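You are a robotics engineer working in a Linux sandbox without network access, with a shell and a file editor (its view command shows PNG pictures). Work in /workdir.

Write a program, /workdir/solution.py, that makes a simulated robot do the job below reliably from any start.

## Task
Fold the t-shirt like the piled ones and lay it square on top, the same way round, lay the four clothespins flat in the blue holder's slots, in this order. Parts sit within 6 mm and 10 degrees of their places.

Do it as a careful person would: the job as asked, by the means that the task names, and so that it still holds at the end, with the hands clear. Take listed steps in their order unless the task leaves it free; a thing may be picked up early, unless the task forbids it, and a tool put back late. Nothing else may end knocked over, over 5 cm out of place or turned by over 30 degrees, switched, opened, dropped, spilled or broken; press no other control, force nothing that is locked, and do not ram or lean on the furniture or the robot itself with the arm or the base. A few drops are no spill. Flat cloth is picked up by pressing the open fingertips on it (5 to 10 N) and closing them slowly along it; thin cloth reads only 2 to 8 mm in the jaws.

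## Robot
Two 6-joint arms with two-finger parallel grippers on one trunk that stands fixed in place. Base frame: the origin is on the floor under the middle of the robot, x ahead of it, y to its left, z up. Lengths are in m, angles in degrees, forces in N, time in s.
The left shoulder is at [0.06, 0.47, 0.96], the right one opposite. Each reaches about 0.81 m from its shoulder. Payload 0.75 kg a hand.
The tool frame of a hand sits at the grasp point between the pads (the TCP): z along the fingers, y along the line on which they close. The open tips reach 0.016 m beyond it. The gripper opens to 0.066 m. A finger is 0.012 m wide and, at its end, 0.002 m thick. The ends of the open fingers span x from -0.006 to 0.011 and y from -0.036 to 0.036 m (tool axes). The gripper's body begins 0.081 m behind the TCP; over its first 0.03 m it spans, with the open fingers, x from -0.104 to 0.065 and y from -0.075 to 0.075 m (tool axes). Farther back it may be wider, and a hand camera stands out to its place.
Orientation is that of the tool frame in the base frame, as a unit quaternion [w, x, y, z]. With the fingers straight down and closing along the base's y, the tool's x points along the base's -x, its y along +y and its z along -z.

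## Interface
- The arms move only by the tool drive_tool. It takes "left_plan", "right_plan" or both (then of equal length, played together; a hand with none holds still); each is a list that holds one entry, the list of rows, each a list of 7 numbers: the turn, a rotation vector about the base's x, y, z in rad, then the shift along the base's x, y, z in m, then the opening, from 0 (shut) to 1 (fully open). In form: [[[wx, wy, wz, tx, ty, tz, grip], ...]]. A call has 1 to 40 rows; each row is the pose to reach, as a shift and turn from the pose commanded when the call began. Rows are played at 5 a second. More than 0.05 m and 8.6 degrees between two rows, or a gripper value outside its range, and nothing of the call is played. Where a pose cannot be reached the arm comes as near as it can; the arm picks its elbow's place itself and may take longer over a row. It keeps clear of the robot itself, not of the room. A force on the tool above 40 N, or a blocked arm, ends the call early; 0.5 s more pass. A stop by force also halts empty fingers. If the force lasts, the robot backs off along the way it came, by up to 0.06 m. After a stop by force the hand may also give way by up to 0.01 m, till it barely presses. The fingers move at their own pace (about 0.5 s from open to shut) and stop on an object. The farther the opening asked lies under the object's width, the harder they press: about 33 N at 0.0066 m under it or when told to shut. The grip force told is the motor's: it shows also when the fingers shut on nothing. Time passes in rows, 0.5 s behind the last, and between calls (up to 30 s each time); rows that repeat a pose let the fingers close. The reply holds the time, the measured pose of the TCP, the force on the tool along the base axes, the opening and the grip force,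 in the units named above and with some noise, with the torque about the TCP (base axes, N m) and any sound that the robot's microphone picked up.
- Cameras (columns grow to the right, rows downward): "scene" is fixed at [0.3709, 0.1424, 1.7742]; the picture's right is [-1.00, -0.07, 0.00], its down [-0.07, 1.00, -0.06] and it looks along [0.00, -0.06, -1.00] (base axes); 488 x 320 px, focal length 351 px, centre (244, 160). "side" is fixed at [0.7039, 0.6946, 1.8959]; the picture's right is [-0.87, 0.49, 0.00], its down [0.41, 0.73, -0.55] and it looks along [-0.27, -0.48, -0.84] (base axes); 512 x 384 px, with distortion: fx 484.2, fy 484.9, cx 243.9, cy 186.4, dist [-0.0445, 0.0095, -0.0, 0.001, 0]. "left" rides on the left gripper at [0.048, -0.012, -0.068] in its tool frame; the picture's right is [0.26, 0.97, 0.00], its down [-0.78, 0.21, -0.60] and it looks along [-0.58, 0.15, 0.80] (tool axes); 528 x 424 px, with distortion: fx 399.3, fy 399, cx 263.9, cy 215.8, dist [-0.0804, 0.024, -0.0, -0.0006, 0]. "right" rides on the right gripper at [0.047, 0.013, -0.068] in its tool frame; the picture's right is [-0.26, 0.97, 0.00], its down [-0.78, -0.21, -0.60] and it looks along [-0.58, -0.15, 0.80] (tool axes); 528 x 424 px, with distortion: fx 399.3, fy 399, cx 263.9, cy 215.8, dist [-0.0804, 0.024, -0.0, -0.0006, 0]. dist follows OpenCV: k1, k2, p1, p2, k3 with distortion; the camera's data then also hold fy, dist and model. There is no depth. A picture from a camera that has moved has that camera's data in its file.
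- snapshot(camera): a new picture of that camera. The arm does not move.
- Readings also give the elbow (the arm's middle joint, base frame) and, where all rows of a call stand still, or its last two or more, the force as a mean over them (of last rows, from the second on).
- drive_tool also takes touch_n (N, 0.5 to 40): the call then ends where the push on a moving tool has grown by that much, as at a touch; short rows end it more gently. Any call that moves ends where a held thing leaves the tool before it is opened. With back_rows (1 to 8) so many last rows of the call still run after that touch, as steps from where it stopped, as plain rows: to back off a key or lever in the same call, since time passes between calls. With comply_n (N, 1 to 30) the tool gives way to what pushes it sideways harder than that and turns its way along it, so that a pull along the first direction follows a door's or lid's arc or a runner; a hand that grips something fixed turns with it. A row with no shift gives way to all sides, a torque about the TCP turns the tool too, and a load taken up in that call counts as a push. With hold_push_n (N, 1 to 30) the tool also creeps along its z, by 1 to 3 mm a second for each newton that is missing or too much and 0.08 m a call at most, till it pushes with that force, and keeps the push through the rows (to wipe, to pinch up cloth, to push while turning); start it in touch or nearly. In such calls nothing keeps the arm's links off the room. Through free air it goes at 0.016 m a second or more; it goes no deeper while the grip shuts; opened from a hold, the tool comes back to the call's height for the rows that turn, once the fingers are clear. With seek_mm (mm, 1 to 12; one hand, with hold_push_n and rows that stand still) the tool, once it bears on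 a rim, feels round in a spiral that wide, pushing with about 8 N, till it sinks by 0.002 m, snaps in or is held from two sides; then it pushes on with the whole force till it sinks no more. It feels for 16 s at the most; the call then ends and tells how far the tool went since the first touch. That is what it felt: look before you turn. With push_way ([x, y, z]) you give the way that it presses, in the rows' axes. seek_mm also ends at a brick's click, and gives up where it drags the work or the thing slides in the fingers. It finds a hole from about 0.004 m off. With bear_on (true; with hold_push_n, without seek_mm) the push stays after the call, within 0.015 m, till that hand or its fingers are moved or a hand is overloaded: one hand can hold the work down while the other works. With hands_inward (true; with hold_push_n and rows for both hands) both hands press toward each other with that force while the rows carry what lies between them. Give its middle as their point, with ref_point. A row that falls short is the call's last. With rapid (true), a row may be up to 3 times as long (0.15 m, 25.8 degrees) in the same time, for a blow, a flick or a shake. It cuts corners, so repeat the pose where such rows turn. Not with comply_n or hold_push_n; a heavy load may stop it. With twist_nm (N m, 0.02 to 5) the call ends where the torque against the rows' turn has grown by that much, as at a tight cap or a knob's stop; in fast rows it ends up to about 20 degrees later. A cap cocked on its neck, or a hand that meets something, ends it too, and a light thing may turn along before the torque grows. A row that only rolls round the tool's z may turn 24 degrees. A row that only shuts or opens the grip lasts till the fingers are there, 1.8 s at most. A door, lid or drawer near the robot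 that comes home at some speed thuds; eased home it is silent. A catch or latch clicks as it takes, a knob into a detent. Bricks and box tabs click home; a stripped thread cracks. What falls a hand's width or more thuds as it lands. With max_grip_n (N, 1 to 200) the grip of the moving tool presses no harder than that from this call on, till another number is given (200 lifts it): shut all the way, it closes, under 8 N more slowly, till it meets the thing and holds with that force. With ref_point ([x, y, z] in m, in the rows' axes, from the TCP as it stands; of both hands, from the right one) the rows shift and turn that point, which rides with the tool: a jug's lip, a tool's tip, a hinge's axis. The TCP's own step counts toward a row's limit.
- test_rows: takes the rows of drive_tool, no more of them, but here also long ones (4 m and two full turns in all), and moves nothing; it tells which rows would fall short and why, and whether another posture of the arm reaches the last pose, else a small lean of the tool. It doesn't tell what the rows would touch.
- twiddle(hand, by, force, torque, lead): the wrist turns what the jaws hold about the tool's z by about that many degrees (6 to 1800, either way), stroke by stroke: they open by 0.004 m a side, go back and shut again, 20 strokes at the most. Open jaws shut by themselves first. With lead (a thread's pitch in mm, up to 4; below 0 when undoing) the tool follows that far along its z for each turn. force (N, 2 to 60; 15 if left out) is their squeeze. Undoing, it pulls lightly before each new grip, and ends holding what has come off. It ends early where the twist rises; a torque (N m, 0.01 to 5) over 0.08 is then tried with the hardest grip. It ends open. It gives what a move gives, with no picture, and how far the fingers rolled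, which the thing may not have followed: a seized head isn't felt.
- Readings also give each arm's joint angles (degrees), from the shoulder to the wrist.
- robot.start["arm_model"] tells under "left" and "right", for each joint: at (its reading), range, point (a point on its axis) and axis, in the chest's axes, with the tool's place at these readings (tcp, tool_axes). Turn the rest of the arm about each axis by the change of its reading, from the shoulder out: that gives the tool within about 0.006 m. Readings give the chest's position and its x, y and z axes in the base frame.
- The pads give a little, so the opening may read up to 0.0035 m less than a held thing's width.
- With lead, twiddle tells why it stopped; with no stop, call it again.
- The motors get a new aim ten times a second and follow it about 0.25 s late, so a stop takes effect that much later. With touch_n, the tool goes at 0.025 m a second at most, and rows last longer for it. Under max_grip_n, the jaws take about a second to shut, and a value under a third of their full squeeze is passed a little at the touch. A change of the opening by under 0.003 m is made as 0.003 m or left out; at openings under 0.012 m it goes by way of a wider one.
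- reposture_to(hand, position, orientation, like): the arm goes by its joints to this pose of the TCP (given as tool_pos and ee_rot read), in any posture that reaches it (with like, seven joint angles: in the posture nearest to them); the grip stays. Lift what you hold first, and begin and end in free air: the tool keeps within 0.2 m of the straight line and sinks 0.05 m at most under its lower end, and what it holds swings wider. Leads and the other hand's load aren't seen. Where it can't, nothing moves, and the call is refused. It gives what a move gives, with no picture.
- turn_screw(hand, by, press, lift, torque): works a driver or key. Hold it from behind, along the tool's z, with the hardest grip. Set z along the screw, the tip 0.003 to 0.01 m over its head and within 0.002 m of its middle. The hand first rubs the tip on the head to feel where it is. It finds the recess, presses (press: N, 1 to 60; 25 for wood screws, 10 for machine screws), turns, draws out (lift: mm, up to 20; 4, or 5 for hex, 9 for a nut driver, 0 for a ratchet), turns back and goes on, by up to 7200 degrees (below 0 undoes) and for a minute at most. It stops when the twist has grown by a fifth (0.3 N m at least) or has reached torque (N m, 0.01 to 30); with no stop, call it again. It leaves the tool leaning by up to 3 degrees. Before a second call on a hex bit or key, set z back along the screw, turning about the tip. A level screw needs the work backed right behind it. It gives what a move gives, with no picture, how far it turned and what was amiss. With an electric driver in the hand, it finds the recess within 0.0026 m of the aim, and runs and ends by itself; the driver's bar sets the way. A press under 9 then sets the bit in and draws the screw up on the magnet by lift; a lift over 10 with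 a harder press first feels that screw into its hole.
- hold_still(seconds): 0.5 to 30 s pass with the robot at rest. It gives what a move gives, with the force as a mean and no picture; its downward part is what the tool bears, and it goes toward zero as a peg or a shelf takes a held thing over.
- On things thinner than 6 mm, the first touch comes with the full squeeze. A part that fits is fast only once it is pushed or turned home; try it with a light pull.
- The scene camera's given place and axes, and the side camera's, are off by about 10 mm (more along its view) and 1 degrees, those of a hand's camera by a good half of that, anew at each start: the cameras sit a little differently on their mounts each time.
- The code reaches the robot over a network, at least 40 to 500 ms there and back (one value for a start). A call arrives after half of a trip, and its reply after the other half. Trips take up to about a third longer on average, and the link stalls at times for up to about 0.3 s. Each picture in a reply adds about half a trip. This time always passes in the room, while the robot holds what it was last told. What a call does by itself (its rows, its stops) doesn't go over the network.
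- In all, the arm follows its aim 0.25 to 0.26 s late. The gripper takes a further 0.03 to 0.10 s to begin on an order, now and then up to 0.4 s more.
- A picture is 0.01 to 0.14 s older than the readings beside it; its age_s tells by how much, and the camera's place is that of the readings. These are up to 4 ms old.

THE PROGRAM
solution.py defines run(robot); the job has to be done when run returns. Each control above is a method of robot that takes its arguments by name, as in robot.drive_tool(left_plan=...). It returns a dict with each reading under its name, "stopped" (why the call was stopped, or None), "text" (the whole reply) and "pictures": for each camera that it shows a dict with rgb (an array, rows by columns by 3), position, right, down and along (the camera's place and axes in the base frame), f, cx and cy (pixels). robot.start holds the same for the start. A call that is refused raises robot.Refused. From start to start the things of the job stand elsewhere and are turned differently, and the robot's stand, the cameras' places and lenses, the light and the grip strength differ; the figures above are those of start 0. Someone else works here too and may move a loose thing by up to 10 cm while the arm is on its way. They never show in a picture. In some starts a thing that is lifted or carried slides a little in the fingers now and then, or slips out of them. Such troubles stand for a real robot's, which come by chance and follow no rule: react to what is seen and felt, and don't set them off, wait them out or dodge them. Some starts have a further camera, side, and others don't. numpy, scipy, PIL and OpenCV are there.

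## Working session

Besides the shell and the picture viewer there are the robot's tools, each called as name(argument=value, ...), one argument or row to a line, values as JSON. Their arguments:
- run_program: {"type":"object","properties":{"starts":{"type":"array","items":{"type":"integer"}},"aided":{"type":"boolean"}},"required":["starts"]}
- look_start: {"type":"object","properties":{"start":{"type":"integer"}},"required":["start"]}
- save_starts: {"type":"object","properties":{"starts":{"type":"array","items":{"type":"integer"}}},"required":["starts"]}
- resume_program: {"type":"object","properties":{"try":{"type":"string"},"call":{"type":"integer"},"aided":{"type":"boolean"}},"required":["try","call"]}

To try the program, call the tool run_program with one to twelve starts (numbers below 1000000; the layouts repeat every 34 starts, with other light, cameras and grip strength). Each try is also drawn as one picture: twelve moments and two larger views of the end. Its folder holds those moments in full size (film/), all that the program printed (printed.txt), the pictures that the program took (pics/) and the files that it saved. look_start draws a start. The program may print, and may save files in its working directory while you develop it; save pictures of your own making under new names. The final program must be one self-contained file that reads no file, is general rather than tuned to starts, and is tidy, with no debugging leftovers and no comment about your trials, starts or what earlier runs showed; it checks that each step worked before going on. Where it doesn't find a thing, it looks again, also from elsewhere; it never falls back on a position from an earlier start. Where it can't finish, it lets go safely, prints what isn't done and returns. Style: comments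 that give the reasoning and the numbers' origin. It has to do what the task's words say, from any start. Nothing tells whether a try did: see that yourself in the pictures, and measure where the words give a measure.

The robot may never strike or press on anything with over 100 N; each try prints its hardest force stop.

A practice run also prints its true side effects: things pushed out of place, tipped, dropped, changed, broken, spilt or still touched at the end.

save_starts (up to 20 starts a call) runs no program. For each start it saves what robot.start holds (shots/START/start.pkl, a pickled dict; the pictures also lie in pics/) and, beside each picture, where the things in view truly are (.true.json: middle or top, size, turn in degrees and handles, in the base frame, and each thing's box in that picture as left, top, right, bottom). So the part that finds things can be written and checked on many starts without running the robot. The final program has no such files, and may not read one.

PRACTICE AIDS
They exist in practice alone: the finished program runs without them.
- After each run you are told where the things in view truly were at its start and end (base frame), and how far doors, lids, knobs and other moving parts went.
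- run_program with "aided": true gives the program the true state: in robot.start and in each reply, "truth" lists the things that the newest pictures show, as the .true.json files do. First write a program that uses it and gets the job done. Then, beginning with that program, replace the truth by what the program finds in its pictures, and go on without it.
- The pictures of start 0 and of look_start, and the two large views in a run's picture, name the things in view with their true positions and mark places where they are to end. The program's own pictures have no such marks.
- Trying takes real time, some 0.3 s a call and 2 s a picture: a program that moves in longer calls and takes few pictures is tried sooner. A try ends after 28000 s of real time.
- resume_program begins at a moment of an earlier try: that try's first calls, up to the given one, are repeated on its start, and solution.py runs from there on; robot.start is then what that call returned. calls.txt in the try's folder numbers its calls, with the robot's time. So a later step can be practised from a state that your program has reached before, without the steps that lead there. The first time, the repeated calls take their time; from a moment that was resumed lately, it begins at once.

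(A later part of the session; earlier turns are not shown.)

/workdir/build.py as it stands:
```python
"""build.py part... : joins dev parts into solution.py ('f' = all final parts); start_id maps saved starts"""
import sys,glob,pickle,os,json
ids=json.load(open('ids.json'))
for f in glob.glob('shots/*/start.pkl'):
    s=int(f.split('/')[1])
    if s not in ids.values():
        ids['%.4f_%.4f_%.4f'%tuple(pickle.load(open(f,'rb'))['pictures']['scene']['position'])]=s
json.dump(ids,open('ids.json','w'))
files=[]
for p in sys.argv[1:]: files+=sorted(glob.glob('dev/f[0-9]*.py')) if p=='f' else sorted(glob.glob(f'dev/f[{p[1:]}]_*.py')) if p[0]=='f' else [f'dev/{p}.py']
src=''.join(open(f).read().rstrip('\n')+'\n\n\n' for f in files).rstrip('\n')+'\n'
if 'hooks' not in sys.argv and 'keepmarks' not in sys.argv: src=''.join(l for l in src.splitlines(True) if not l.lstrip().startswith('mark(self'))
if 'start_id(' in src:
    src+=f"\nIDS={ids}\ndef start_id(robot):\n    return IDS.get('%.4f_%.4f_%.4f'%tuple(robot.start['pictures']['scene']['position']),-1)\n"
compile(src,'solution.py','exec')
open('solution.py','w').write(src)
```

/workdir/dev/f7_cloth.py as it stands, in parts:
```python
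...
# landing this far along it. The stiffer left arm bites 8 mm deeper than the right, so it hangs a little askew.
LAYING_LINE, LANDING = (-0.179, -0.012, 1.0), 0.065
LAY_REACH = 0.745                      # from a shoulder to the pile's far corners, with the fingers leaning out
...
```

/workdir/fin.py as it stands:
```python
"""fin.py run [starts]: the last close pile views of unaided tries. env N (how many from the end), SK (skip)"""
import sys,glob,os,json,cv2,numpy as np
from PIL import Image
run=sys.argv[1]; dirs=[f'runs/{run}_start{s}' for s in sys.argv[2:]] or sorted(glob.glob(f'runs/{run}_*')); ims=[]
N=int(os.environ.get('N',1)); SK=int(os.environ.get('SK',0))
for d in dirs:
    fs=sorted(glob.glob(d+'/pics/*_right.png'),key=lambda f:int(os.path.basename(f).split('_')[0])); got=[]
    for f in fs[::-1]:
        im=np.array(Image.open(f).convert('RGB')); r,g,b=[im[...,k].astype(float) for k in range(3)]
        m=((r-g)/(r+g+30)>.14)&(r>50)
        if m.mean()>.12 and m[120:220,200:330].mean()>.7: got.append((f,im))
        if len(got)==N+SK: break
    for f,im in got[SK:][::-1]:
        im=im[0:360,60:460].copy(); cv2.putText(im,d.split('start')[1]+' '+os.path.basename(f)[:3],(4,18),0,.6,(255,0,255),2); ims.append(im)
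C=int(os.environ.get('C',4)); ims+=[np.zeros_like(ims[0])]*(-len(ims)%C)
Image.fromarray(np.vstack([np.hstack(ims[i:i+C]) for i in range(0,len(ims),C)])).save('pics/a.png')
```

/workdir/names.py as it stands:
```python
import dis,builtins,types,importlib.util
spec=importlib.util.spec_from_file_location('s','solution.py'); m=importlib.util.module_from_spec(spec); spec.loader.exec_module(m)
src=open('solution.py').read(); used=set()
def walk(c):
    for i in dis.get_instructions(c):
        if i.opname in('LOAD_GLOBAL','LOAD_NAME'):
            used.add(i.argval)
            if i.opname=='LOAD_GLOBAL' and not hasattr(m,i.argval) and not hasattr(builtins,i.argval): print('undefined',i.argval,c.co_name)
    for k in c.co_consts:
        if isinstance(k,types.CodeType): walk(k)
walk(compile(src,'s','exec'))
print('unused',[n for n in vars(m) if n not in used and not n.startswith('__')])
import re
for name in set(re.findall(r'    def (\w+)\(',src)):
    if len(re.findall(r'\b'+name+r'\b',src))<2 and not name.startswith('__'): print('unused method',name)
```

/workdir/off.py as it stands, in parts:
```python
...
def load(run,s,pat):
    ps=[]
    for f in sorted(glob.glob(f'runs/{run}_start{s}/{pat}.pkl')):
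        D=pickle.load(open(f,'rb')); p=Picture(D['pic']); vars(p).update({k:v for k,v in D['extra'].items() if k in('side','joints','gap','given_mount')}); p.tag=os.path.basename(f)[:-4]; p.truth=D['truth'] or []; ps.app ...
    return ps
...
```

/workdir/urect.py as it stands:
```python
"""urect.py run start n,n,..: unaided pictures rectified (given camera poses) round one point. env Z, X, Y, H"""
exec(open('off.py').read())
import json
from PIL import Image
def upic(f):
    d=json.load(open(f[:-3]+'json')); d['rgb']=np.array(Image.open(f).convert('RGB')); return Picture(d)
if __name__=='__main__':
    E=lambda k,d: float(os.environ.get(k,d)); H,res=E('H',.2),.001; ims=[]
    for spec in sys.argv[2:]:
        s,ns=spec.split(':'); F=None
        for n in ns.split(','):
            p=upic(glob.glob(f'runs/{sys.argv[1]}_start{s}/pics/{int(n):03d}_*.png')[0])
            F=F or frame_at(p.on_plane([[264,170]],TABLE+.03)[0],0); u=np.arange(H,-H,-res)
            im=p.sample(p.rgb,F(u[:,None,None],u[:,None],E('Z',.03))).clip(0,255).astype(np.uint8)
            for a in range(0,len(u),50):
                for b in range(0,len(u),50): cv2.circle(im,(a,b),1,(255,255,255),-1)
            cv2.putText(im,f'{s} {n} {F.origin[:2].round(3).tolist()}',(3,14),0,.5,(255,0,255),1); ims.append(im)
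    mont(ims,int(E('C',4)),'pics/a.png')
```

```bash
cd /workdir && sed -i 's/LAYING_LINE, LANDING = (-0.179, -0.012, 1.0), 0.065/LAYING_LINE, LANDING = (-0.179, -0.009, 1.0), 0.065/' dev/f7_cloth.py && python3 build.py f && python3 names.py; diff solution.py old/final046.py; cp solution.py old/final047.py
```

```text
unused ['run']
1024c1024
< LAYING_LINE, LANDING = (-0.179, -0.009, 1.0), 0.065
---
> LAYING_LINE, LANDING = (-0.179, -0.012, 1.0), 0.065
```

run_program(
  starts=[4104,4105,4106,4107,4120,4121,4122,4123,4124,4125,4109,4111],
)

```text
start 4104: the program ran to its end; ended at 631 s after 400 calls; force stops 0; side effects: none; picture: runs/047_start4104/film.png
truly, at the start (base frame, m): orange t-shirt middle [0.503, 0.28, 0.742], its own corners (two of the hem, then the upper outer ends) [[0.286, 0.094, 0.742], [0.258, 0.426, 0.742], [0.596, 0.541, 0.743], [0.639, 0.038, 0.743]], the middle of its top edge [0.705, 0.297, 0.742], 100% lying open; blue holder middle [0.308, -0.233, 0.746], turned 22.0 degrees; clothespin middle [0.234, -0.026, 0.748], turned 75.0 degrees; clothespin middle [0.293, -0.071, 0.748], turned -89.0 degrees; clothespin middle [0.37, -0.014, 0.748], turned 102.0 degrees; clothespin middle [0.503, -0.037, 0.748], turned 16.0 degrees; folded orange t-shirt middle [0.527, -0.201, 0.771], turned -86.0 degrees; folded orange t-shirt middle [0.54, -0.195, 0.75], turned -88.0 degrees
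truly, at the end (base frame, m): orange t-shirt middle [0.509, -0.198, 0.795], its own corners (two of the hem, then the upper outer ends) [[0.607, -0.16, 0.795], [0.611, -0.22, 0.8], [0.508, -0.138, 0.801], [0.527, -0.253, 0.792]], the middle of its top edge [0.603, -0.192, 0.791], 25% lying open; blue holder middle [0.309, -0.233, 0.746], turned 22.0 degrees; clothespin middle [0.355, -0.216, 0.754], turned 110.0 degrees; clothespin middle [0.295, -0.238, 0.754], turned -67.0 degrees; clothespin middle [0.325, -0.226, 0.754], turned 111.0 degrees; clothespin middle [0.266, -0.25, 0.754], turned 110.0 degrees; mustard pot middle [0.297, 0.629, 0.757], turned 90.0 degrees; salt pot middle [0.332, 0.684, 0.768], turned 90.0 degrees; pepper pot middle [0.257, 0.684, 0.768], turned 90.0 degrees; folded orange t-shirt middle [0.531, -0.191, 0.771], turned -87.0 degrees

start 4105: the program ran to its end; ended at 587 s after 381 calls; force stops 0; side effects: none; picture: runs/047_start4105/film.png
truly, at the start (base frame, m): orange t-shirt middle [0.518, 0.201, 0.742], its own corners (two of the hem, then the upper outer ends) [[0.287, 0.034, 0.742], [0.287, 0.367, 0.742], [0.633, 0.453, 0.743], [0.633, -0.052, 0.743]], the middle of its top edge [0.721, 0.201, 0.742], 100% lying open; blue holder middle [0.359, -0.295, 0.746], turned -93.0 degrees; clothespin middle [0.309, -0.116, 0.748], turned 73.0 degrees; clothespin middle [0.357, -0.111, 0.748], turned -92.0 degrees; clothespin middle [0.467, -0.177, 0.748], turned 113.0 degrees; clothespin middle [0.398, -0.019, 0.748], turned -155.0 degrees; folded orange t-shirt middle [0.655, -0.235, 0.771], turned -89.0 degrees; folded orange t-shirt middle [0.665, -0.231, 0.75], turned -92.0 degrees
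truly, at the end (base frame, m): orange t-shirt middle [0.641, -0.236, 0.794], its own corners (two of the hem, then the upper outer ends) [[0.742, -0.208, 0.791], [0.728, -0.298, 0.797], [0.642, -0.176, 0.796], [0.645, -0.29, 0.795]], the middle of its top edge [0.736, -0.243, 0.797], 26% lying open; blue holder middle [0.36, -0.295, 0.746], turned -93.0 degrees; clothespin middle [0.359, -0.311, 0.754], turned -3.0 degrees; clothespin middle [0.36, -0.279, 0.754], turned 176.0 degrees; clothespin middle [0.357, -0.342, 0.754], turned -3.0 degrees; clothespin middle [0.36, -0.247, 0.754], turned 177.0 degrees; mustard pot middle [0.347, 0.579, 0.757], turned 90.0 degrees; salt pot middle [0.382, 0.634, 0.768], turned 90.0 degrees; egg spoon middle [0.345, 0.734, 0.748], turned -92.0 degrees; egg cup middle [0.309, 0.797, 0.758], turned 90.0 degrees; egg cup middle [0.381, 0.797, 0.758], turned 90.0 degrees

start 4106: the program ran to its end; ended at 734 s after 447 calls; force stops 0; side effects: none; picture: runs/047_start4106/film.png
truly, at the start (base frame, m): orange t-shirt middle [0.522, 0.363, 0.742], its own corners (two of the hem, then the upper outer ends) [[0.286, 0.203, 0.742], [0.295, 0.536, 0.742], [0.644, 0.612, 0.743], [0.629, 0.107, 0.743]], the middle of its top edge [0.725, 0.357, 0.742], 100% lying open; blue holder middle [0.332, -0.146, 0.746], turned -61.0 degrees; clothespin middle [0.282, 0.009, 0.748], turned 88.0 degrees; clothespin middle [0.331, 0.058, 0.748], turned -101.0 degrees; clothespin middle [0.4, 0.04, 0.748], turned 82.0 degrees; clothespin middle [0.454, -0.026, 0.748], turned -94.0 degrees; folded orange t-shirt middle [0.632, -0.071, 0.771], turned -64.0 degrees; folded orange t-shirt middle [0.639, -0.065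, 0.75], turned -67.0 degrees
truly, at the end (base frame, m): orange t-shirt middle [0.634, -0.071, 0.793], its own corners (two of the hem, then the upper outer ends) [[0.712, 0.009, 0.792], [0.748, -0.052, 0.795], [0.628, -0.021, 0.796], [0.66, -0.108, 0.791]], the middle of its top edge [0.724, -0.034, 0.787], 28% lying open; blue holder middle [0.336, -0.145, 0.746], turned -61.0 degrees; clothespin middle [0.347, -0.158, 0.754], turned 30.0 degrees; clothespin middle [0.33, -0.131, 0.754], turned -151.0 degrees; clothespin middle [0.316, -0.104, 0.754], turned 29.0 degrees; clothespin middle [0.361, -0.186, 0.754], turned -152.0 degrees; mustard pot middle [0.347, 0.729, 0.757], turned 90.0 degrees

start 4107: the program ran to its end; ended at 661 s after 436 calls; force stops 0; side effects: none; picture: runs/047_start4107/film.png
truly, at the start (base frame, m): orange t-shirt middle [0.518, 0.301, 0.742], its own corners (two of the hem, then the upper outer ends) [[0.287, 0.134, 0.742], [0.287, 0.467, 0.742], [0.633, 0.553, 0.743], [0.633, 0.048, 0.743]], the middle of its top edge [0.721, 0.301, 0.742], 100% lying open; blue holder middle [0.346, -0.193, 0.746], turned -86.0 degrees; clothespin middle [0.293, 0.006, 0.748], turned -114.0 degrees; clothespin middle [0.348, -0.001, 0.748], turned -88.0 degrees; clothespin middle [0.393, -0.052, 0.748], turned 93.0 degrees; clothespin middle [0.434, 0.062, 0.748], turned 169.0 degrees; folded orange t-shirt middle [0.543, -0.142, 0.771], turned -89.0 degrees; folded orange t-shirt middle [0.553, -0.139, 0.75], turned -92.0 degrees
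truly, at the end (base frame, m): orange t-shirt middle [0.517, -0.137, 0.795], its own corners (two of the hem, then the upper outer ends) [[0.625, -0.107, 0.799], [0.605, -0.199, 0.792], [0.524, -0.099, 0.794], [0.521, -0.183, 0.791]], the middle of its top edge [0.611, -0.133, 0.789], 26% lying open; blue holder middle [0.346, -0.193, 0.746], turned -86.0 degrees; clothespin middle [0.347, -0.209, 0.754], turned -175.0 degrees; clothespin middle [0.344, -0.145, 0.754], turned -177.0 degrees; clothespin middle [0.348, -0.242, 0.754], turned 2.0 degrees; clothespin middle [0.346, -0.179, 0.754], turned 4.0 degrees

start 4120: the program ran to its end; ended at 648 s after 422 calls; force stops 0; side effects: none; picture: runs/047_start4120/film.png
truly, at the start (base frame, m): orange t-shirt middle [0.494, 0.239, 0.742], its own corners (two of the hem, then the upper outer ends) [[0.255, 0.083, 0.742], [0.27, 0.416, 0.742], [0.621, 0.486, 0.743], [0.597, -0.019, 0.743]], the middle of its top edge [0.697, 0.229, 0.742], 100% lying open; blue holder middle [0.322, -0.287, 0.746], turned 168.0 degrees; clothespin middle [0.298, -0.041, 0.748], turned -112.0 degrees; clothespin middle [0.266, -0.176, 0.748], turned -16.0 degrees; clothespin middle [0.41, -0.047, 0.748], turned 104.0 degrees; clothespin middle [0.344, -0.157, 0.748], turned -94.0 degrees; folded orange t-shirt middle [0.603, -0.25, 0.771], turned -79.0 degrees; folded orange t-shirt middle [0.614, -0.238, 0.75], turned -82.0 degrees
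truly, at the end (base frame, m): orange t-shirt middle [0.587, -0.245, 0.794], its own corners (two of the hem, then the upper outer ends) [[0.677, -0.195, 0.79], [0.684, -0.274, 0.799], [0.591, -0.191, 0.795], [0.601, -0.296, 0.791]], the middle of its top edge [0.691, -0.225, 0.793], 26% lying open; blue holder middle [0.321, -0.288, 0.746], turned 168.0 degrees; clothespin middle [0.338, -0.29, 0.754], turned -102.0 degrees; clothespin middle [0.275, -0.278, 0.754], turned 78.0 degrees; clothespin middle [0.368, -0.297, 0.754], turned 79.0 degrees; clothespin middle [0.307, -0.285, 0.754], turned -101.0 degrees; mustard pot middle [0.297, 0.579, 0.757], turned 90.0 degrees; breakfast tray middle [0.497, 0.784, 0.751], turned -90.0 degrees

start 4121: the program ran to its end; ended at 599 s after 379 calls; force stops 0; side effects: none; picture: runs/047_start4121/film.png
truly, at the start (base frame, m): orange t-shirt middle [0.591, 0.224, 0.742], its own corners (two of the hem, then the upper outer ends) [[0.344, 0.081, 0.742], [0.377, 0.413, 0.742], [0.73, 0.464, 0.743], [0.681, -0.038, 0.743]], the middle of its top edge [0.793, 0.205, 0.742], 100% lying open; blue holder middle [0.397, -0.291, 0.746], turned -90.0 degrees; clothespin middle [0.339, -0.139, 0.748], turned -91.0 degrees; clothespin middle [0.411, -0.025, 0.748], turned -121.0 degrees; clothespin middle [0.502, -0.282, 0.748], turned -96.0 degrees; clothespin middle [0.492, -0.131, 0.748], turned -128.0 degrees
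truly, at the end (base frame, m): orange t-shirt middle [0.713, -0.197, 0.795], its own corners (two of the hem, then the upper outer ends) [[0.803, -0.119, 0.808], [0.812, -0.217, 0.802], [0.715, -0.135, 0.803], [0.722, -0.247, 0.793]], the middle of its top edge [0.798, -0.178, 0.787], 26% lying open; blue holder middle [0.398, -0.29, 0.746], turned -90.0 degrees; clothespin middle [0.398, -0.275, 0.754], turned 179.0 degrees; clothespin middle [0.395, -0.34, 0.754], turned 179.0 degrees; clothespin middle [0.4, -0.243, 0.754], turned 180.0 degrees; clothespin middle [0.399, -0.307, 0.754], turned 180.0 degrees; mustard pot middle [0.397, 0.579, 0.757], turned 90.0 degrees; pepper pot middle [0.357, 0.634, 0.768], turned 90.0 degrees; salt pot middle [0.432, 0.634, 0.768], turned 90.0 degrees; egg spoon middle [0.395, 0.685, 0.748], turned -88.0 degrees; egg spoon middle [0.395, 0.734, 0.748], turned -92.0 degrees; egg cup middle [0.359, 0.797, 0.758], turned 90.0 degrees; egg cup middle [0.431, 0.797, 0.758], turned 90.0 degrees

start 4122: the program ran to its end; ended at 631 s after 408 calls; force stops 0; side effects: none; picture: runs/047_start4122/film.png
truly, at the start (base frame, m): orange t-shirt middle [0.529, 0.226, 0.742], its own corners (two of the hem, then the upper outer ends) [[0.289, 0.071, 0.742], [0.306, 0.404, 0.742], [0.657, 0.472, 0.743], [0.631, -0.032, 0.743]], the middle of its top edge [0.732, 0.215, 0.742], 100% lying open; blue holder middle [0.374, -0.328, 0.746], turned 3.0 degrees; clothespin middle [0.285, -0.097, 0.748], turned -122.0 degrees; clothespin middle [0.346, -0.082, 0.748], turned -99.0 degrees; clothespin middle [0.37, -0.189, 0.748], turned 106.0 degrees; clothespin middle [0.428, -0.154, 0.748], turned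 -96.0 degrees; folded orange t-shirt middle [0.666, -0.24, 0.771], turned -80.0 degrees; folded orange t-shirt middle [0.677, -0.228, 0.75], turned -83.0 degrees
truly, at the end (base frame, m): orange t-shirt middle [0.648, -0.244, 0.796], its own corners (two of the hem, then the upper outer ends) [[0.744, -0.196, 0.791], [0.751, -0.264, 0.791], [0.635, -0.212, 0.79], [0.635, -0.283, 0.806]], the middle of its top edge [0.738, -0.238, 0.794], 26% lying open; blue holder middle [0.373, -0.328, 0.746], turned 3.0 degrees; clothespin middle [0.389, -0.326, 0.754], turned -86.0 degrees; clothespin middle [0.421, -0.325, 0.754], turned -86.0 degrees; clothespin middle [0.325, -0.329, 0.754], turned 93.0 degrees; clothespin middle [0.357, -0.329, 0.754], turned -86.0 degrees; mustard pot middle [0.347, 0.579, 0.757], turned 90.0 degrees; pepper pot middle [0.307, 0.634, 0.768], turned 90.0 degrees; salt pot middle [0.382, 0.634, 0.768], turned 90.0 degrees; egg spoon middle [0.345, 0.685, 0.748], turned -88.0 degrees; egg cup middle [0.309, 0.797, 0.758], turned 90.0 degrees; breakfast tray middle [0.547, 0.783, 0.751], turned -90.0 degrees

start 4123: the program ran to its end; ended at 759 s after 448 calls; force stops 0; side effects: none; picture: runs/047_start4123/film.png
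truly, at the start (base frame, m): orange t-shirt middle [0.452, 0.281, 0.742], its own corners (two of the hem, then the upper outer ends) [[0.214, 0.124, 0.742], [0.228, 0.457, 0.742], [0.577, 0.528, 0.743], [0.556, 0.024, 0.743]], the middle of its top edge [0.655, 0.272, 0.742], 100% lying open; blue holder middle [0.286, -0.257, 0.746], turned -179.0 degrees; clothespin middle [0.271, 0.03, 0.748], turned 84.0 degrees; clothespin middle [0.253, -0.106, 0.748], turned -101.0 degrees; clothespin middle [0.33, -0.106, 0.748], turned 127.0 degrees; clothespin middle [0.439, 0.002, 0.748], turned 161.0 degrees; folded orange t-shirt middle [0.508, -0.198, 0.771], turned -87.0 degrees; folded orange t-shirt middle [0.519, -0.192, 0.75], turned -89.0 degrees
truly, at the end (base frame, m): orange t-shirt middle [0.489, -0.194, 0.794], its own corners (two of the hem, then the upper outer ends) [[0.588, -0.147, 0.8], [0.595, -0.22, 0.799], [0.482, -0.138, 0.796], [0.495, -0.242, 0.792]], the middle of its top edge [0.581, -0.193, 0.787], 28% lying open; blue holder middle [0.286, -0.257, 0.746], turned -179.0 degrees; clothespin middle [0.335, -0.256, 0.754], turned 91.0 degrees; clothespin middle [0.241, -0.258, 0.754], turned -88.0 degrees; clothespin middle [0.27, -0.257, 0.754], turned 91.0 degrees; clothespin middle [0.3, -0.257, 0.754], turned -90.0 degrees; mustard pot middle [0.297, 0.629, 0.757], turned 90.0 degrees; folded orange t-shirt middle [0.504, -0.189, 0.771], turned -87.0 degrees

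start 4124: the program ran to its end; ended at 595 s after 385 calls; force stops 0; side effects: none; picture: runs/047_start4124/film.png
truly, at the start (base frame, m): orange t-shirt middle [0.51, 0.231, 0.742], its own corners (two of the hem, then the upper outer ends) [[0.274, 0.07, 0.742], [0.283, 0.403, 0.742], [0.632, 0.48, 0.743], [0.618, -0.024, 0.743]], the middle of its top edge [0.713, 0.226, 0.742], 100% lying open; blue holder middle [0.278, -0.307, 0.746], turned -85.0 degrees; clothespin middle [0.244, -0.088, 0.748], turned 73.0 degrees; clothespin middle [0.291, -0.169, 0.748], turned -90.0 degrees; clothespin middle [0.39, -0.088, 0.748], turned -34.0 degrees; clothespin middle [0.373, -0.224, 0.748], turned -102.0 degrees; folded orange t-shirt middle [0.584, -0.192, 0.771], turned -73.0 degrees; folded orange t-shirt middle [0.593, -0.18, 0.75], turned -76.0 degrees
truly, at the end (base frame, m): orange t-shirt middle [0.564, -0.194, 0.794], its own corners (two of the hem, then the upper outer ends) [[0.644, -0.117, 0.807], [0.671, -0.225, 0.798], [0.554, -0.137, 0.798], [0.58, -0.242, 0.797]], the middle of its top edge [0.658, -0.173, 0.788], 27% lying open; blue holder middle [0.279, -0.306, 0.746], turned -85.0 degrees; clothespin middle [0.279, -0.322, 0.754], turned 6.0 degrees; clothespin middle [0.28, -0.289, 0.754], turned -176.0 degrees; clothespin middle [0.283, -0.355, 0.754], turned 4.0 degrees; clothespin middle [0.275, -0.259, 0.754], turned -174.0 degrees; mustard pot middle [0.297, 0.579, 0.757], turned 90.0 degrees; salt pot middle [0.332, 0.634, 0.768], turned 90.0 degrees; pepper pot middle [0.257, 0.634, 0.768], turned 90.0 degrees; egg spoon middle [0.295, 0.685, 0.748], turned -88.0 degrees; egg spoon middle [0.295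, 0.734, 0.748], turned -92.0 degrees; egg cup middle [0.331, 0.797, 0.758], turned 90.0 degrees; breakfast tray middle [0.497, 0.783, 0.751], turned -90.0 degrees

start 4125: the program ran to its end; ended at 890 s after 469 calls; force stops 0; side effects: none; picture: runs/047_start4125/film.png
truly, at the start (base frame, m): orange t-shirt middle [0.577, 0.305, 0.742], its own corners (two of the hem, then the upper outer ends) [[0.345, 0.139, 0.742], [0.346, 0.472, 0.742], [0.692, 0.557, 0.743], [0.691, 0.053, 0.743]], the middle of its top edge [0.78, 0.305, 0.742], 100% lying open; blue holder middle [0.427, -0.281, 0.746], turned -177.0 degrees; clothespin middle [0.351, -0.06, 0.748], turned -63.0 degrees; clothespin middle [0.374, -0.164, 0.748], turned -98.0 degrees; clothespin middle [0.502, -0.017, 0.748], turned 35.0 degrees; clothespin middle [0.446, -0.098, 0.748], turned -7.0 degrees; folded orange t-shirt middle [0.676, -0.185, 0.771], turned -98.0 degrees
truly, at the end (base frame, m): orange t-shirt middle [0.661, -0.176, 0.793], its own corners (two of the hem, then the upper outer ends) [[0.773, -0.154, 0.792], [0.756, -0.226, 0.797], [0.668, -0.121, 0.795], [0.652, -0.224, 0.791]], the middle of its top edge [0.756, -0.195, 0.791], 27% lying open; blue holder middle [0.429, -0.278, 0.746], turned -177.0 degrees; clothespin middle [0.446, -0.277, 0.754], turned -85.0 degrees; clothespin middle [0.382, -0.281, 0.754], turned -87.0 degrees; clothespin middle [0.475, -0.275, 0.754], turned 92.0 degrees; clothespin middle [0.415, -0.277, 0.754], turned 93.0 degrees

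start 4109: the program ran to its end; ended at 629 s after 440 calls; force stops 0; side effects: none; picture: runs/047_start4109/film.png
truly, at the start (base frame, m): orange t-shirt middle [0.574, 0.32, 0.742], its own corners (two of the hem, then the upper outer ends) [[0.344, 0.152, 0.742], [0.341, 0.485, 0.742], [0.687, 0.574, 0.743], [0.691, 0.069, 0.743]], the middle of its top edge [0.777, 0.322, 0.742], 100% lying open; blue holder middle [0.416, -0.193, 0.746], turned -22.0 degrees; clothespin middle [0.364, 0.005, 0.748], turned 97.0 degrees; clothespin middle [0.317, -0.06, 0.748], turned 80.0 degrees; clothespin middle [0.446, 0.036, 0.748], turned 101.0 degrees; clothespin middle [0.489, -0.046, 0.748], turned -86.0 degrees; folded orange t-shirt middle [0.651, -0.134, 0.771], turned -76.0 degrees; folded orange t-shirt middle [0.661, -0.121, 0.75], turned -79.0 degrees
truly, at the end (base frame, m): orange t-shirt middle [0.638, -0.132, 0.796], its own corners (two of the hem, then the upper outer ends) [[0.734, -0.1, 0.794], [0.731, -0.138, 0.791], [0.639, -0.08, 0.795], [0.647, -0.187, 0.805]], the middle of its top edge [0.736, -0.117, 0.801], 24% lying open; blue holder middle [0.417, -0.194, 0.746], turned -22.0 degrees; clothespin middle [0.404, -0.186, 0.754], turned 67.0 degrees; clothespin middle [0.433, -0.201, 0.754], turned 68.0 degrees; clothespin middle [0.372, -0.176, 0.754], turned 69.0 degrees; clothespin middle [0.461, -0.215, 0.754], turned -113.0 degrees; mustard pot middle [0.397, 0.679, 0.757], turned 90.0 degrees; pepper pot middle [0.357, 0.734, 0.768], turned 90.0 degrees; salt pot middle [0.432, 0.734, 0.768], turned 90.0 degrees; egg spoon middle [0.394, 0.786, 0.748], turned -88.0 degrees; egg spoon middle [0.394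, 0.834, 0.748], turned -92.0 degrees

start 4111: the program ran to its end; ended at 841 s after 449 calls; force stops 0; side effects: none; picture: runs/047_start4111/film.png
truly, at the start (base frame, m): orange t-shirt middle [0.56, 0.321, 0.742], its own corners (two of the hem, then the upper outer ends) [[0.325, 0.16, 0.742], [0.332, 0.493, 0.742], [0.681, 0.571, 0.743], [0.668, 0.067, 0.742]], the middle of its top edge [0.763, 0.316, 0.742], 100% lying open; blue holder middle [0.41, -0.192, 0.746], turned 145.0 degrees; clothespin middle [0.383, 0.062, 0.748], turned 75.0 degrees; clothespin middle [0.444, 0.014, 0.748], turned -80.0 degrees; clothespin middle [0.575, 0.03, 0.748], turned 146.0 degrees; clothespin middle [0.504, -0.035, 0.748], turned -100.0 degrees; folded orange t-shirt middle [0.69, -0.151, 0.771], turned -89.0 degrees
truly, at the end (base frame, m): orange t-shirt middle [0.678, -0.145, 0.794], its own corners (two of the hem, then the upper outer ends) [[0.774, -0.106, 0.793], [0.76, -0.201, 0.795], [0.684, -0.085, 0.801], [0.68, -0.197, 0.791]], the middle of its top edge [0.778, -0.152, 0.788], 25% lying open; blue holder middle [0.411, -0.192, 0.746], turned 144.0 degrees; clothespin middle [0.426, -0.2, 0.754], turned 55.0 degrees; clothespin middle [0.397, -0.182, 0.754], turned -128.0 degrees; clothespin middle [0.451, -0.218, 0.754], turned -126.0 degrees; clothespin middle [0.371, -0.162, 0.754], turned -125.0 degrees; mustard pot middle [0.397, 0.679, 0.757], turned 90.0 degrees; pepper pot middle [0.357, 0.734, 0.768], turned 90.0 degrees; salt pot middle [0.432, 0.734, 0.768], turned 90.0 degrees; egg spoon middle [0.395, 0.785, 0.748], turned -88.0 degrees; egg spoon middle [0.395, 0.834, 0.748], turned -92.0 degrees
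```

```bash
cd /workdir; for d in runs/047_*; do echo "$d: $(cat $d/printed.txt | head -3)"; done; python3 ujudge.py 047 2>&1 | tail -14; SK=1 python3 fin.py 047 2>&1 | tail -3
```

```text
runs/047_start4104: 
runs/047_start4105: 
runs/047_start4106: 
runs/047_start4107: 
runs/047_start4109: 
runs/047_start4111: 
runs/047_start4120: 
runs/047_start4121: 
runs/047_start4122: 
runs/047_start4123: 
runs/047_start4124: 
runs/047_start4125: 
4104 support 0.70 moved 17 far 98 left 95 right -105 nearmost -115
4105 support 0.60 moved 18 far 90 left 96 right -94 nearmost -117
4106 support 0.62 moved 26 far 111 left 97 right -109 nearmost -112
4107 support 0.68 moved 20 far 98 left 92 right -99 nearmost -114
4109 support 0.54 moved 16 far 116 left 108 right -92 nearmost -129
4111 support 0.62 moved 16 far 98 left 102 right -96 nearmost -114
4120 support 0.43 moved 9 far 96 left 99 right -95 nearmost -111
4121 support 0.65 moved 21 far 119 left 99 right -97 nearmost -114
4122 support 0.68 moved 17 far 92 left 101 right -101 nearmost -118
4123 support 0.62 moved 14 far 114 left 90 right -105 nearmost -114
4124 support 0.62 moved 18 far 97 left 96 right -89 nearmost -116
4125 support 0.58 moved 15 far 101 left 81 right -106 nearmost -114
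```

View /workdir/pics/b.png

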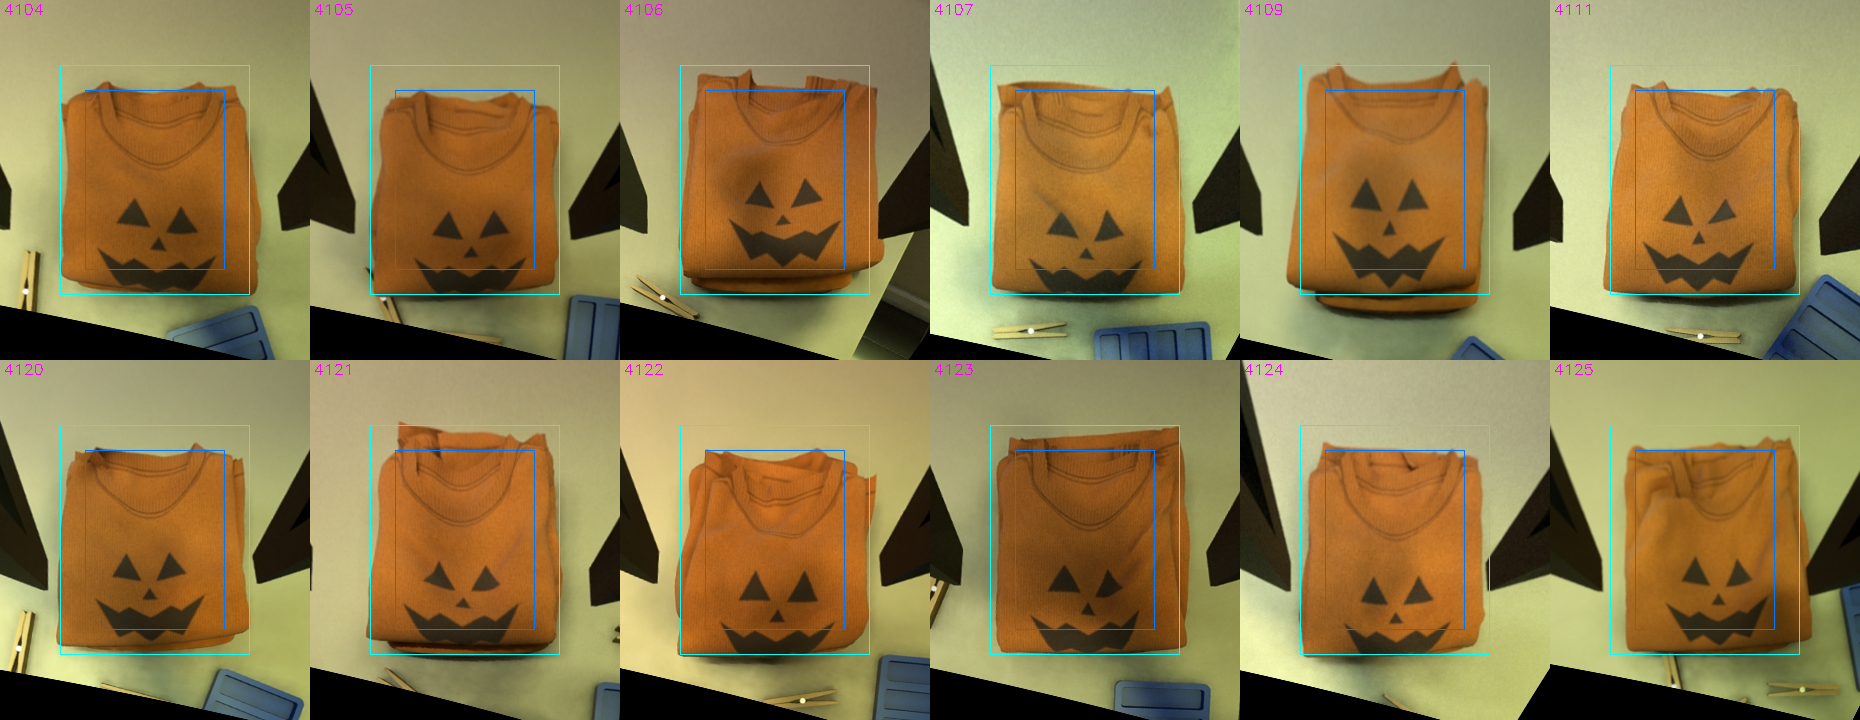

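View /workdir/pics/a.png

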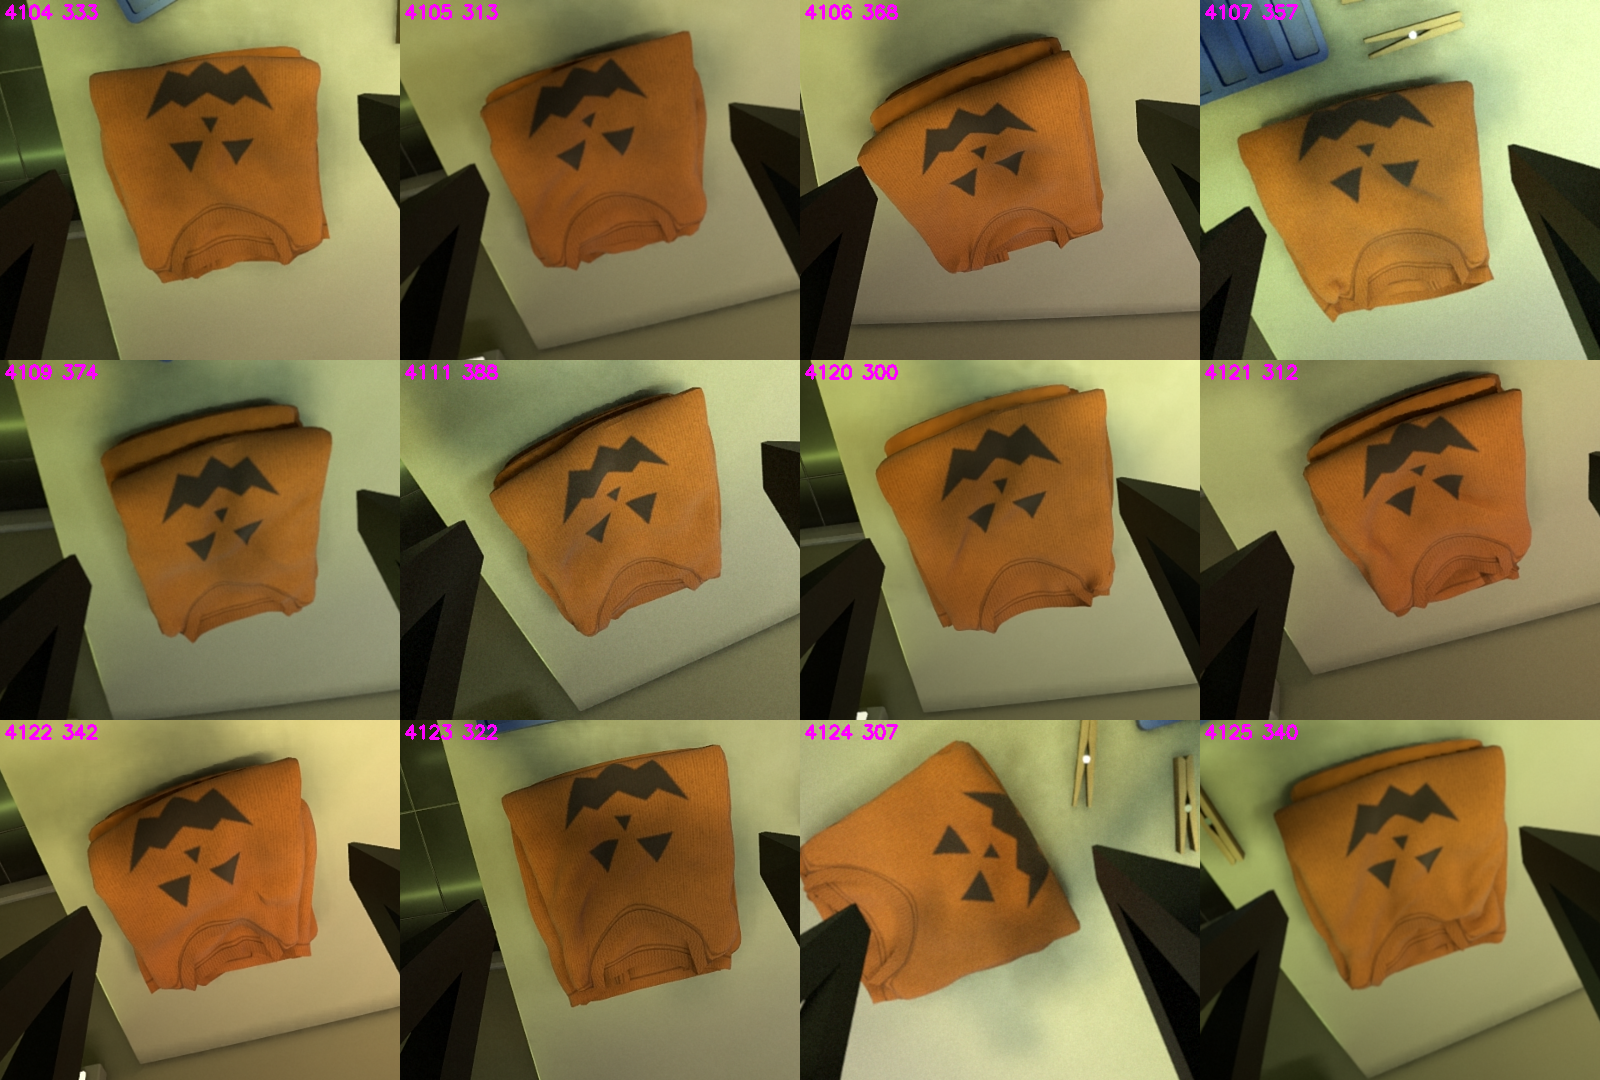

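```bash
cd /workdir && python3 - <<'E'
import json,glob
for f in sorted(glob.glob('shots/3/pics/*scene*.true.json')+glob.glob('start0/pics/*scene*.true.json'))[:1]:
    d=json.load(open(f))
    for t in (d if isinstance(d,list) else d.get('things',d)):
        if 'shirt' in json.dumps(t): print(json.dumps(t)[:700])
E
grep -n "PILE\b\|PILE_RIM\|PILE_TOP" dev/f1_geom.py dev/f2_cam.py dev/f4*.py dev/f5*.py dev/f6*.py | head -20; cat ev.py | head -60; cat laystat.py | head -50; ls runs/047_start4104
```

```text
{"name": "orange t-shirt", "centre": [0.529, 0.22, 0.742], "corners": [[0.294, 0.382, 0.742], [0.301, 0.049, 0.742], [0.649, -0.03, 0.743], [0.639, 0.475, 0.743]], "top_z": 0.748, "own_corners": [[0.301, 0.049, 0.742], [0.294, 0.382, 0.742], [0.639, 0.475, 0.743], [0.649, -0.03, 0.743]], "lies_open": 1.0, "neck": [0.732, 0.224, 0.742], "box": [252, 97, 475, 306]}
{"name": "folded orange t-shirt", "centre": [0.617, -0.207, 0.771], "size": [0.189, 0.229, 0.021], "yaw": -73.0, "tilt": 0, "foot_top_z": [0.761, 0.782], "box": [159, 271, 263, 320]}
{"name": "folded orange t-shirt", "centre": [0.627, -0.196, 0.75], "size": [0.189, 0.229, 0.021], "yaw": -76.0, "tilt": 0, "foot_top_z": [0.738, 0.762], "box": [214, 270, 266, 320]}
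dev/f5_find.py:8:PILE = mirrored([(-0.112, 0.0), (-0.109, 0.06), (-0.102, 0.082), (-0.09, 0.088), (0.0, 0.0915), (0.088, 0.09),
dev/f5_find.py:10:PILE_TOP, PILE_RIM = 0.042, 0.03       # its height, and that of the upper shirt's rounded edge
dev/f5_find.py:94:    return locate(pictures, "cloth", PILE, PILE_RIM, range(-90, 90, 5), 1.45, ignored=shirt)
dev/f6_survey.py:72:        self.rims = [PILE_RIM]         # the heights of the edges that make the pile's outline
dev/f6_survey.py:83:        self.table = footprint((shirt, SHIRT), (self.holder, HOLDER), (self.pile, PILE), *((pin, PIN) for pin in sure))
dev/f6_survey.py:93:            pictures = [self.right.view(last(-0.04, 0, PILE_TOP), 0.36, last.yaw + yaw, -20) for yaw in (0, 75)]
dev/f6_survey.py:94:            self.pile = fit_outline(pictures, "cloth", last, PILE, self.rims, gate=0.04)
dev/f6_survey.py:97:            self.pile = max((fit_outline(pictures, "cloth", last.shifted(u, v), PILE, self.rims, gate=0.04)
"""ev.py run tag starts: true corners of the laid shirt in the true pile's frame, and the extent of the orange in the picture"""
exec(open('off.py').read())
run,tag=sys.argv[1:3]; rows=[]
for s in sys.argv[3:]:
    f=f'runs/{run}_start{s}/{tag}.pkl'
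    if not os.path.exists(f): print(s,'none'); continue
    D=pickle.load(open(f,'rb')); p=Picture(D['pic']); p.truth=D['truth'] or []
    sh=things(p,'orange t-shirt')[0]; pl=sorted(things(p,'folded orange t-shirt'),key=lambda t:-t['centre'][2])
    if not pl: print(s,'no pile'); continue
    F=Frame(*pl[0]['centre'][:2],wrap(pl[0]['yaw']+90))
    c=np.array([F.local(np.array(q)) for q in sh['corners']])*1000
    near=c[np.argsort(c[:,0])[:2]]; far=c[np.argsort(c[:,0])[2:]]
    near=near[np.argsort(-near[:,1])]; far=far[np.argsort(-far[:,1])]
    rim=F.local(p.on_plane(p.rim('cloth'),TABLE+0.052))*1000; rim=rim[(abs(rim)<170).all(1)]
    neck=F.local(np.array(sh['neck']))*1000; hem=np.mean([F.local(np.array(q))[0] for q in sh['own_corners'][:2]])*1000
    row=[*near.ravel(),*far.ravel(),*neck,hem,rim[:,0].max(),rim[:,1].max(),rim[:,1].min(),(sh['top_z']-TABLE)*1000]; rows.append(row)
    fmt='near L(%4.0f %4.0f) R(%4.0f %4.0f) far L(%4.0f %4.0f) R(%4.0f %4.0f) neck(%4.0f %4.0f) hem %4.0f | seen far %4.0f left %4.0f right %4.0f | top %3.0f'
    print('%6s'%s,fmt%tuple(row),'len %3.0f'%(rim[:,0].max()-near[:,0].mean()))
print('  mean',fmt%tuple(np.mean(rows,0))); print('    sd',fmt%tuple(np.std(rows,0)))
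exec(open('off.py').read())
import re
rows=[]
num=lambda s:[float(x) for x in re.findall(r'-?\d+\.?\d*',s)]
for d in sorted(sum((glob.glob(f'runs/{r}_start*') for r in sys.argv[1:]),[])):
    try:
        t=open(d+'/log.txt').read(); Y=t[t.index('== Y'):]
        f=d+'/Yhungs.pkl' if os.path.exists(d+'/Yhungs.pkl') else d+'/Yhung.pkl'
        sh=[x for x in pickle.load(open(f,'rb'))['truth'] if x['name']=='orange t-shirt'][0]
        D=pickle.load(open(d+'/E0.pkl','rb')); p=Picture(D['pic']); p.truth=D['truth']
        s2=things(p,'orange t-shirt')[0]; pl=things(p,'folded orange t-shirt')[0]
    except Exception as e: print(d,repr(e)[:60]); continue
    if not rows: print(sh)
    F=Frame(*pl['centre'][:2],wrap(pl['yaw']+90)); c=np.array([F.local(np.array(q)) for q in s2['corners']])*1000
    near=c[np.argsort(c[:,0])[:2]]; near=near[np.argsort(-near[:,1])]
    rim=F.local(p.on_plane(p.rim('cloth'),TABLE+0.052))*1000; rim=rim[(abs(rim)<170).all(1)]
    if abs(near[:,1].mean())>25 or abs(near[:,0].mean()+110)>32: continue
    L=float(re.findall(r' length (\d+)',t)[-1]); tip=lambda l:num(re.search(r'tip=\[([^\]]*)\]',l).group(1))
    H=[tip(l) for l in Y.split('\n') if l.startswith('hung')]; La=[tip(l) for l in Y.split('\n') if l.startswith('laid')]
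    B=[l for l in Y.split('\n') if l.startswith('pinch True')][-2:]; gap=lambda l:float(re.search(r'gap=([\d.]*)',l).group(1))*1000
    bel=num(re.search(r'believed (\([^)]*\))',Y).group(1))
    deeper=np.clip(3*(L-225),0,18) if d[5:8]=='042' else 0
    rows.append((d[5:].replace('_start',' '),sh,[near[:,0].mean(),near[0,0]-near[1,0],rim[:,0].max(),L,deeper,np.mean(H,0)[2],np.mean(H,0)[0],tip(B[0])[0],tip(B[1])[0],gap(B[0]),gap(B[1]),bel[0],F.yaw,(sh['centre'][2]-TABLE)*1000,(sh['top_z']-TABLE)*1000,Frame.local(F,np.array(sh['centre']))[0]*1000,min(q[2] for q in sh['corners'])*1000-740]))
names='near skew far L deeper tipz tipu biteL biteR gapL gapR belU yaw cz top cu low'.split()
R=np.array([r[2] for r in rows]); print(' '*8,' '.join('%6s'%n for n in names))
for r in rows: print('%8s'%r[0],' '.join('%6.0f'%x for x in r[2]))
print('mean    ',' '.join('%6.1f'%x for x in R.mean(0))); print('sd      ',' '.join('%6.1f'%x for x in R.std(0)))
for k in range(3): print('cor %4s'%names[k],' '.join('%6.2f'%x for x in np.corrcoef(R.T)[k]))
pickle.dump((names,R),open('laystat.pkl','wb'))
calls.txt
film
film.png
pics
printed.txt
solution.py
```

```bash
cd /workdir && sed -n 5,12p dev/f5_find.py; ls runs | grep -E "^04[2-5]" | tr '\n' ' '; echo; ls runs/045_start*/ | head -40; python3 ev.py 042 E0 $(ls runs | grep ^042 | sed 's/.*start//')
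```

```text
PIN, PIN_TOP = box(0.084, 0.016), 0.016
HOLDER, HOLDER_TOP = box(0.132, 0.106), 0.013
SLOT_PITCH, SLOT_FLOOR = 0.032, 0.006       # a slot leaves a pin 3 mm of play on every side
PILE = mirrored([(-0.112, 0.0), (-0.109, 0.06), (-0.102, 0.082), (-0.09, 0.088), (0.0, 0.0915), (0.088, 0.09),
                 (0.099, 0.065), (0.109, 0.048), (0.098, 0.02), (0.096, 0.0)])
PILE_TOP, PILE_RIM = 0.042, 0.03       # its height, and that of the upper shirt's rounded edge
WORKSPACE, WORKSPACE_HALF = Frame(0.5, 0.1, 0), 0.65       # a square that holds all the table within reach

042_start12 042_start14 042_start17 042_start19 042_start2 042_start20 042_start3 042_start30 042_start43 042_start7 042_start8 042_start87 043_start0 043_start1 043_start13 043_start14 043_start20 043_start22 043_start30 043_start4 043_start5 043_start7 043_start8 043_start87 044_start2000 044_start2001 044_start2002 044_start2003 044_start2004 044_start2005 044_start2006 044_start2007 044_start2008 044_start2009 044_start2010 044_start2011 045_start2001 045_start2003 045_start2004 045_start2006 045_start2009 045_start41 045_start45 045_start58 045_start60 045_start83 045_start87 045_start90 
runs/045_start2001/:
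B0.pkl
B1.pkl
B2.pkl
B3.pkl
C0.pkl
C1.pkl
C10.pkl
C2.pkl
C3.pkl
C4.pkl
C5.pkl
C6.pkl
C7.pkl
C8.pkl
C9.pkl
D0.pkl
D1.pkl
E0.pkl
E1.pkl
F0.pkl
F1.pkl
H0.pkl
H1.pkl
H2.pkl
H3.pkl
Hdown.pkl
Htop.pkl
K0.pkl
K1.pkl
K2.pkl
K3.pkl
K4.pkl
K5.pkl
L0.pkl
L1.pkl
L2.pkl
L3.pkl
L4.pkl
Lcorner.pkl
    12 near L(-109   98) R(-113  -92) far L(  93   93) R(  92  -92) neck(  88    1) hem   89 | seen far  113 left  100 right  -98 | top  75 len 224
    14 near L(-100   88) R( -97  -96) far L(  69   75) R(  93  -68) neck(  84   -6) hem   61 | seen far  108 left   99 right  -98 | top  82 len 207
    17 near L(-111   96) R(-103  -92) far L(  84   88) R(  96  -76) neck(  77    7) hem   74 | seen far  103 left   98 right -104 | top  83 len 210
    19 near L(-114  104) R( -98  -83) far L(  95   87) R(  86  -89) neck(  73    9) hem   80 | seen far   98 left  108 right  -94 | top  82 len 204
     2 near L(-114   96) R(-100  -91) far L(  82   98) R(  73  -80) neck(  79   14) hem   76 | seen far   98 left  102 right  -94 | top  79 len 206
    20 near L( -94   93) R( -87  -90) far L(  91  100) R( 113  -64) neck( 107   11) hem   79 | seen far  123 left  107 right  -94 | top  80 len 214
     3 near L(-128   98) R(-118  -92) far L(  82   92) R(  85  -78) neck(  63   18) hem   76 | seen far   91 left  102 right  -90 | top  81 len 214
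    30 near L(-107  104) R(-104  -87) far L(  79   87) R(  72  -82) neck(  81    8) hem   61 | seen far  105 left  105 right  -89 | top  83 len 211
    43 near L(-103   96) R(-104  -78) far L( 105   68) R(  84  -78) neck(  71   -3) hem   61 | seen far  106 left   98 right  -89 | top  83 len 209
     7 near L(-129   92) R(-124 -100) far L(  72   90) R(  74  -85) neck(  72    7) hem   58 | seen far   93 left   98 right -103 | top  72 len 220
     8 near L(-113   96) R(-102  -90) far L(  93   81) R(  82  -78) neck(  85   20) hem   73 | seen far  107 left  109 right  -92 | top  78 len 215
    87 near L( -90   85) R( -97  -97) far L(  69   88) R(  78  -84) neck(  76    2) hem   37 | seen far   99 left   92 right -105 | top  87 len 192
  mean near L(-109   95) R(-104  -91) far L(  84   87) R(  86  -80) neck(  80    7) hem   69 | seen far  104 left  102 right  -96 | top  80
    sd near L(  11    5) R(  10    6) far L(  11    9) R(  11    8) neck(  10    8) hem   13 | seen far    8 left    5 right    5 | top   4
```

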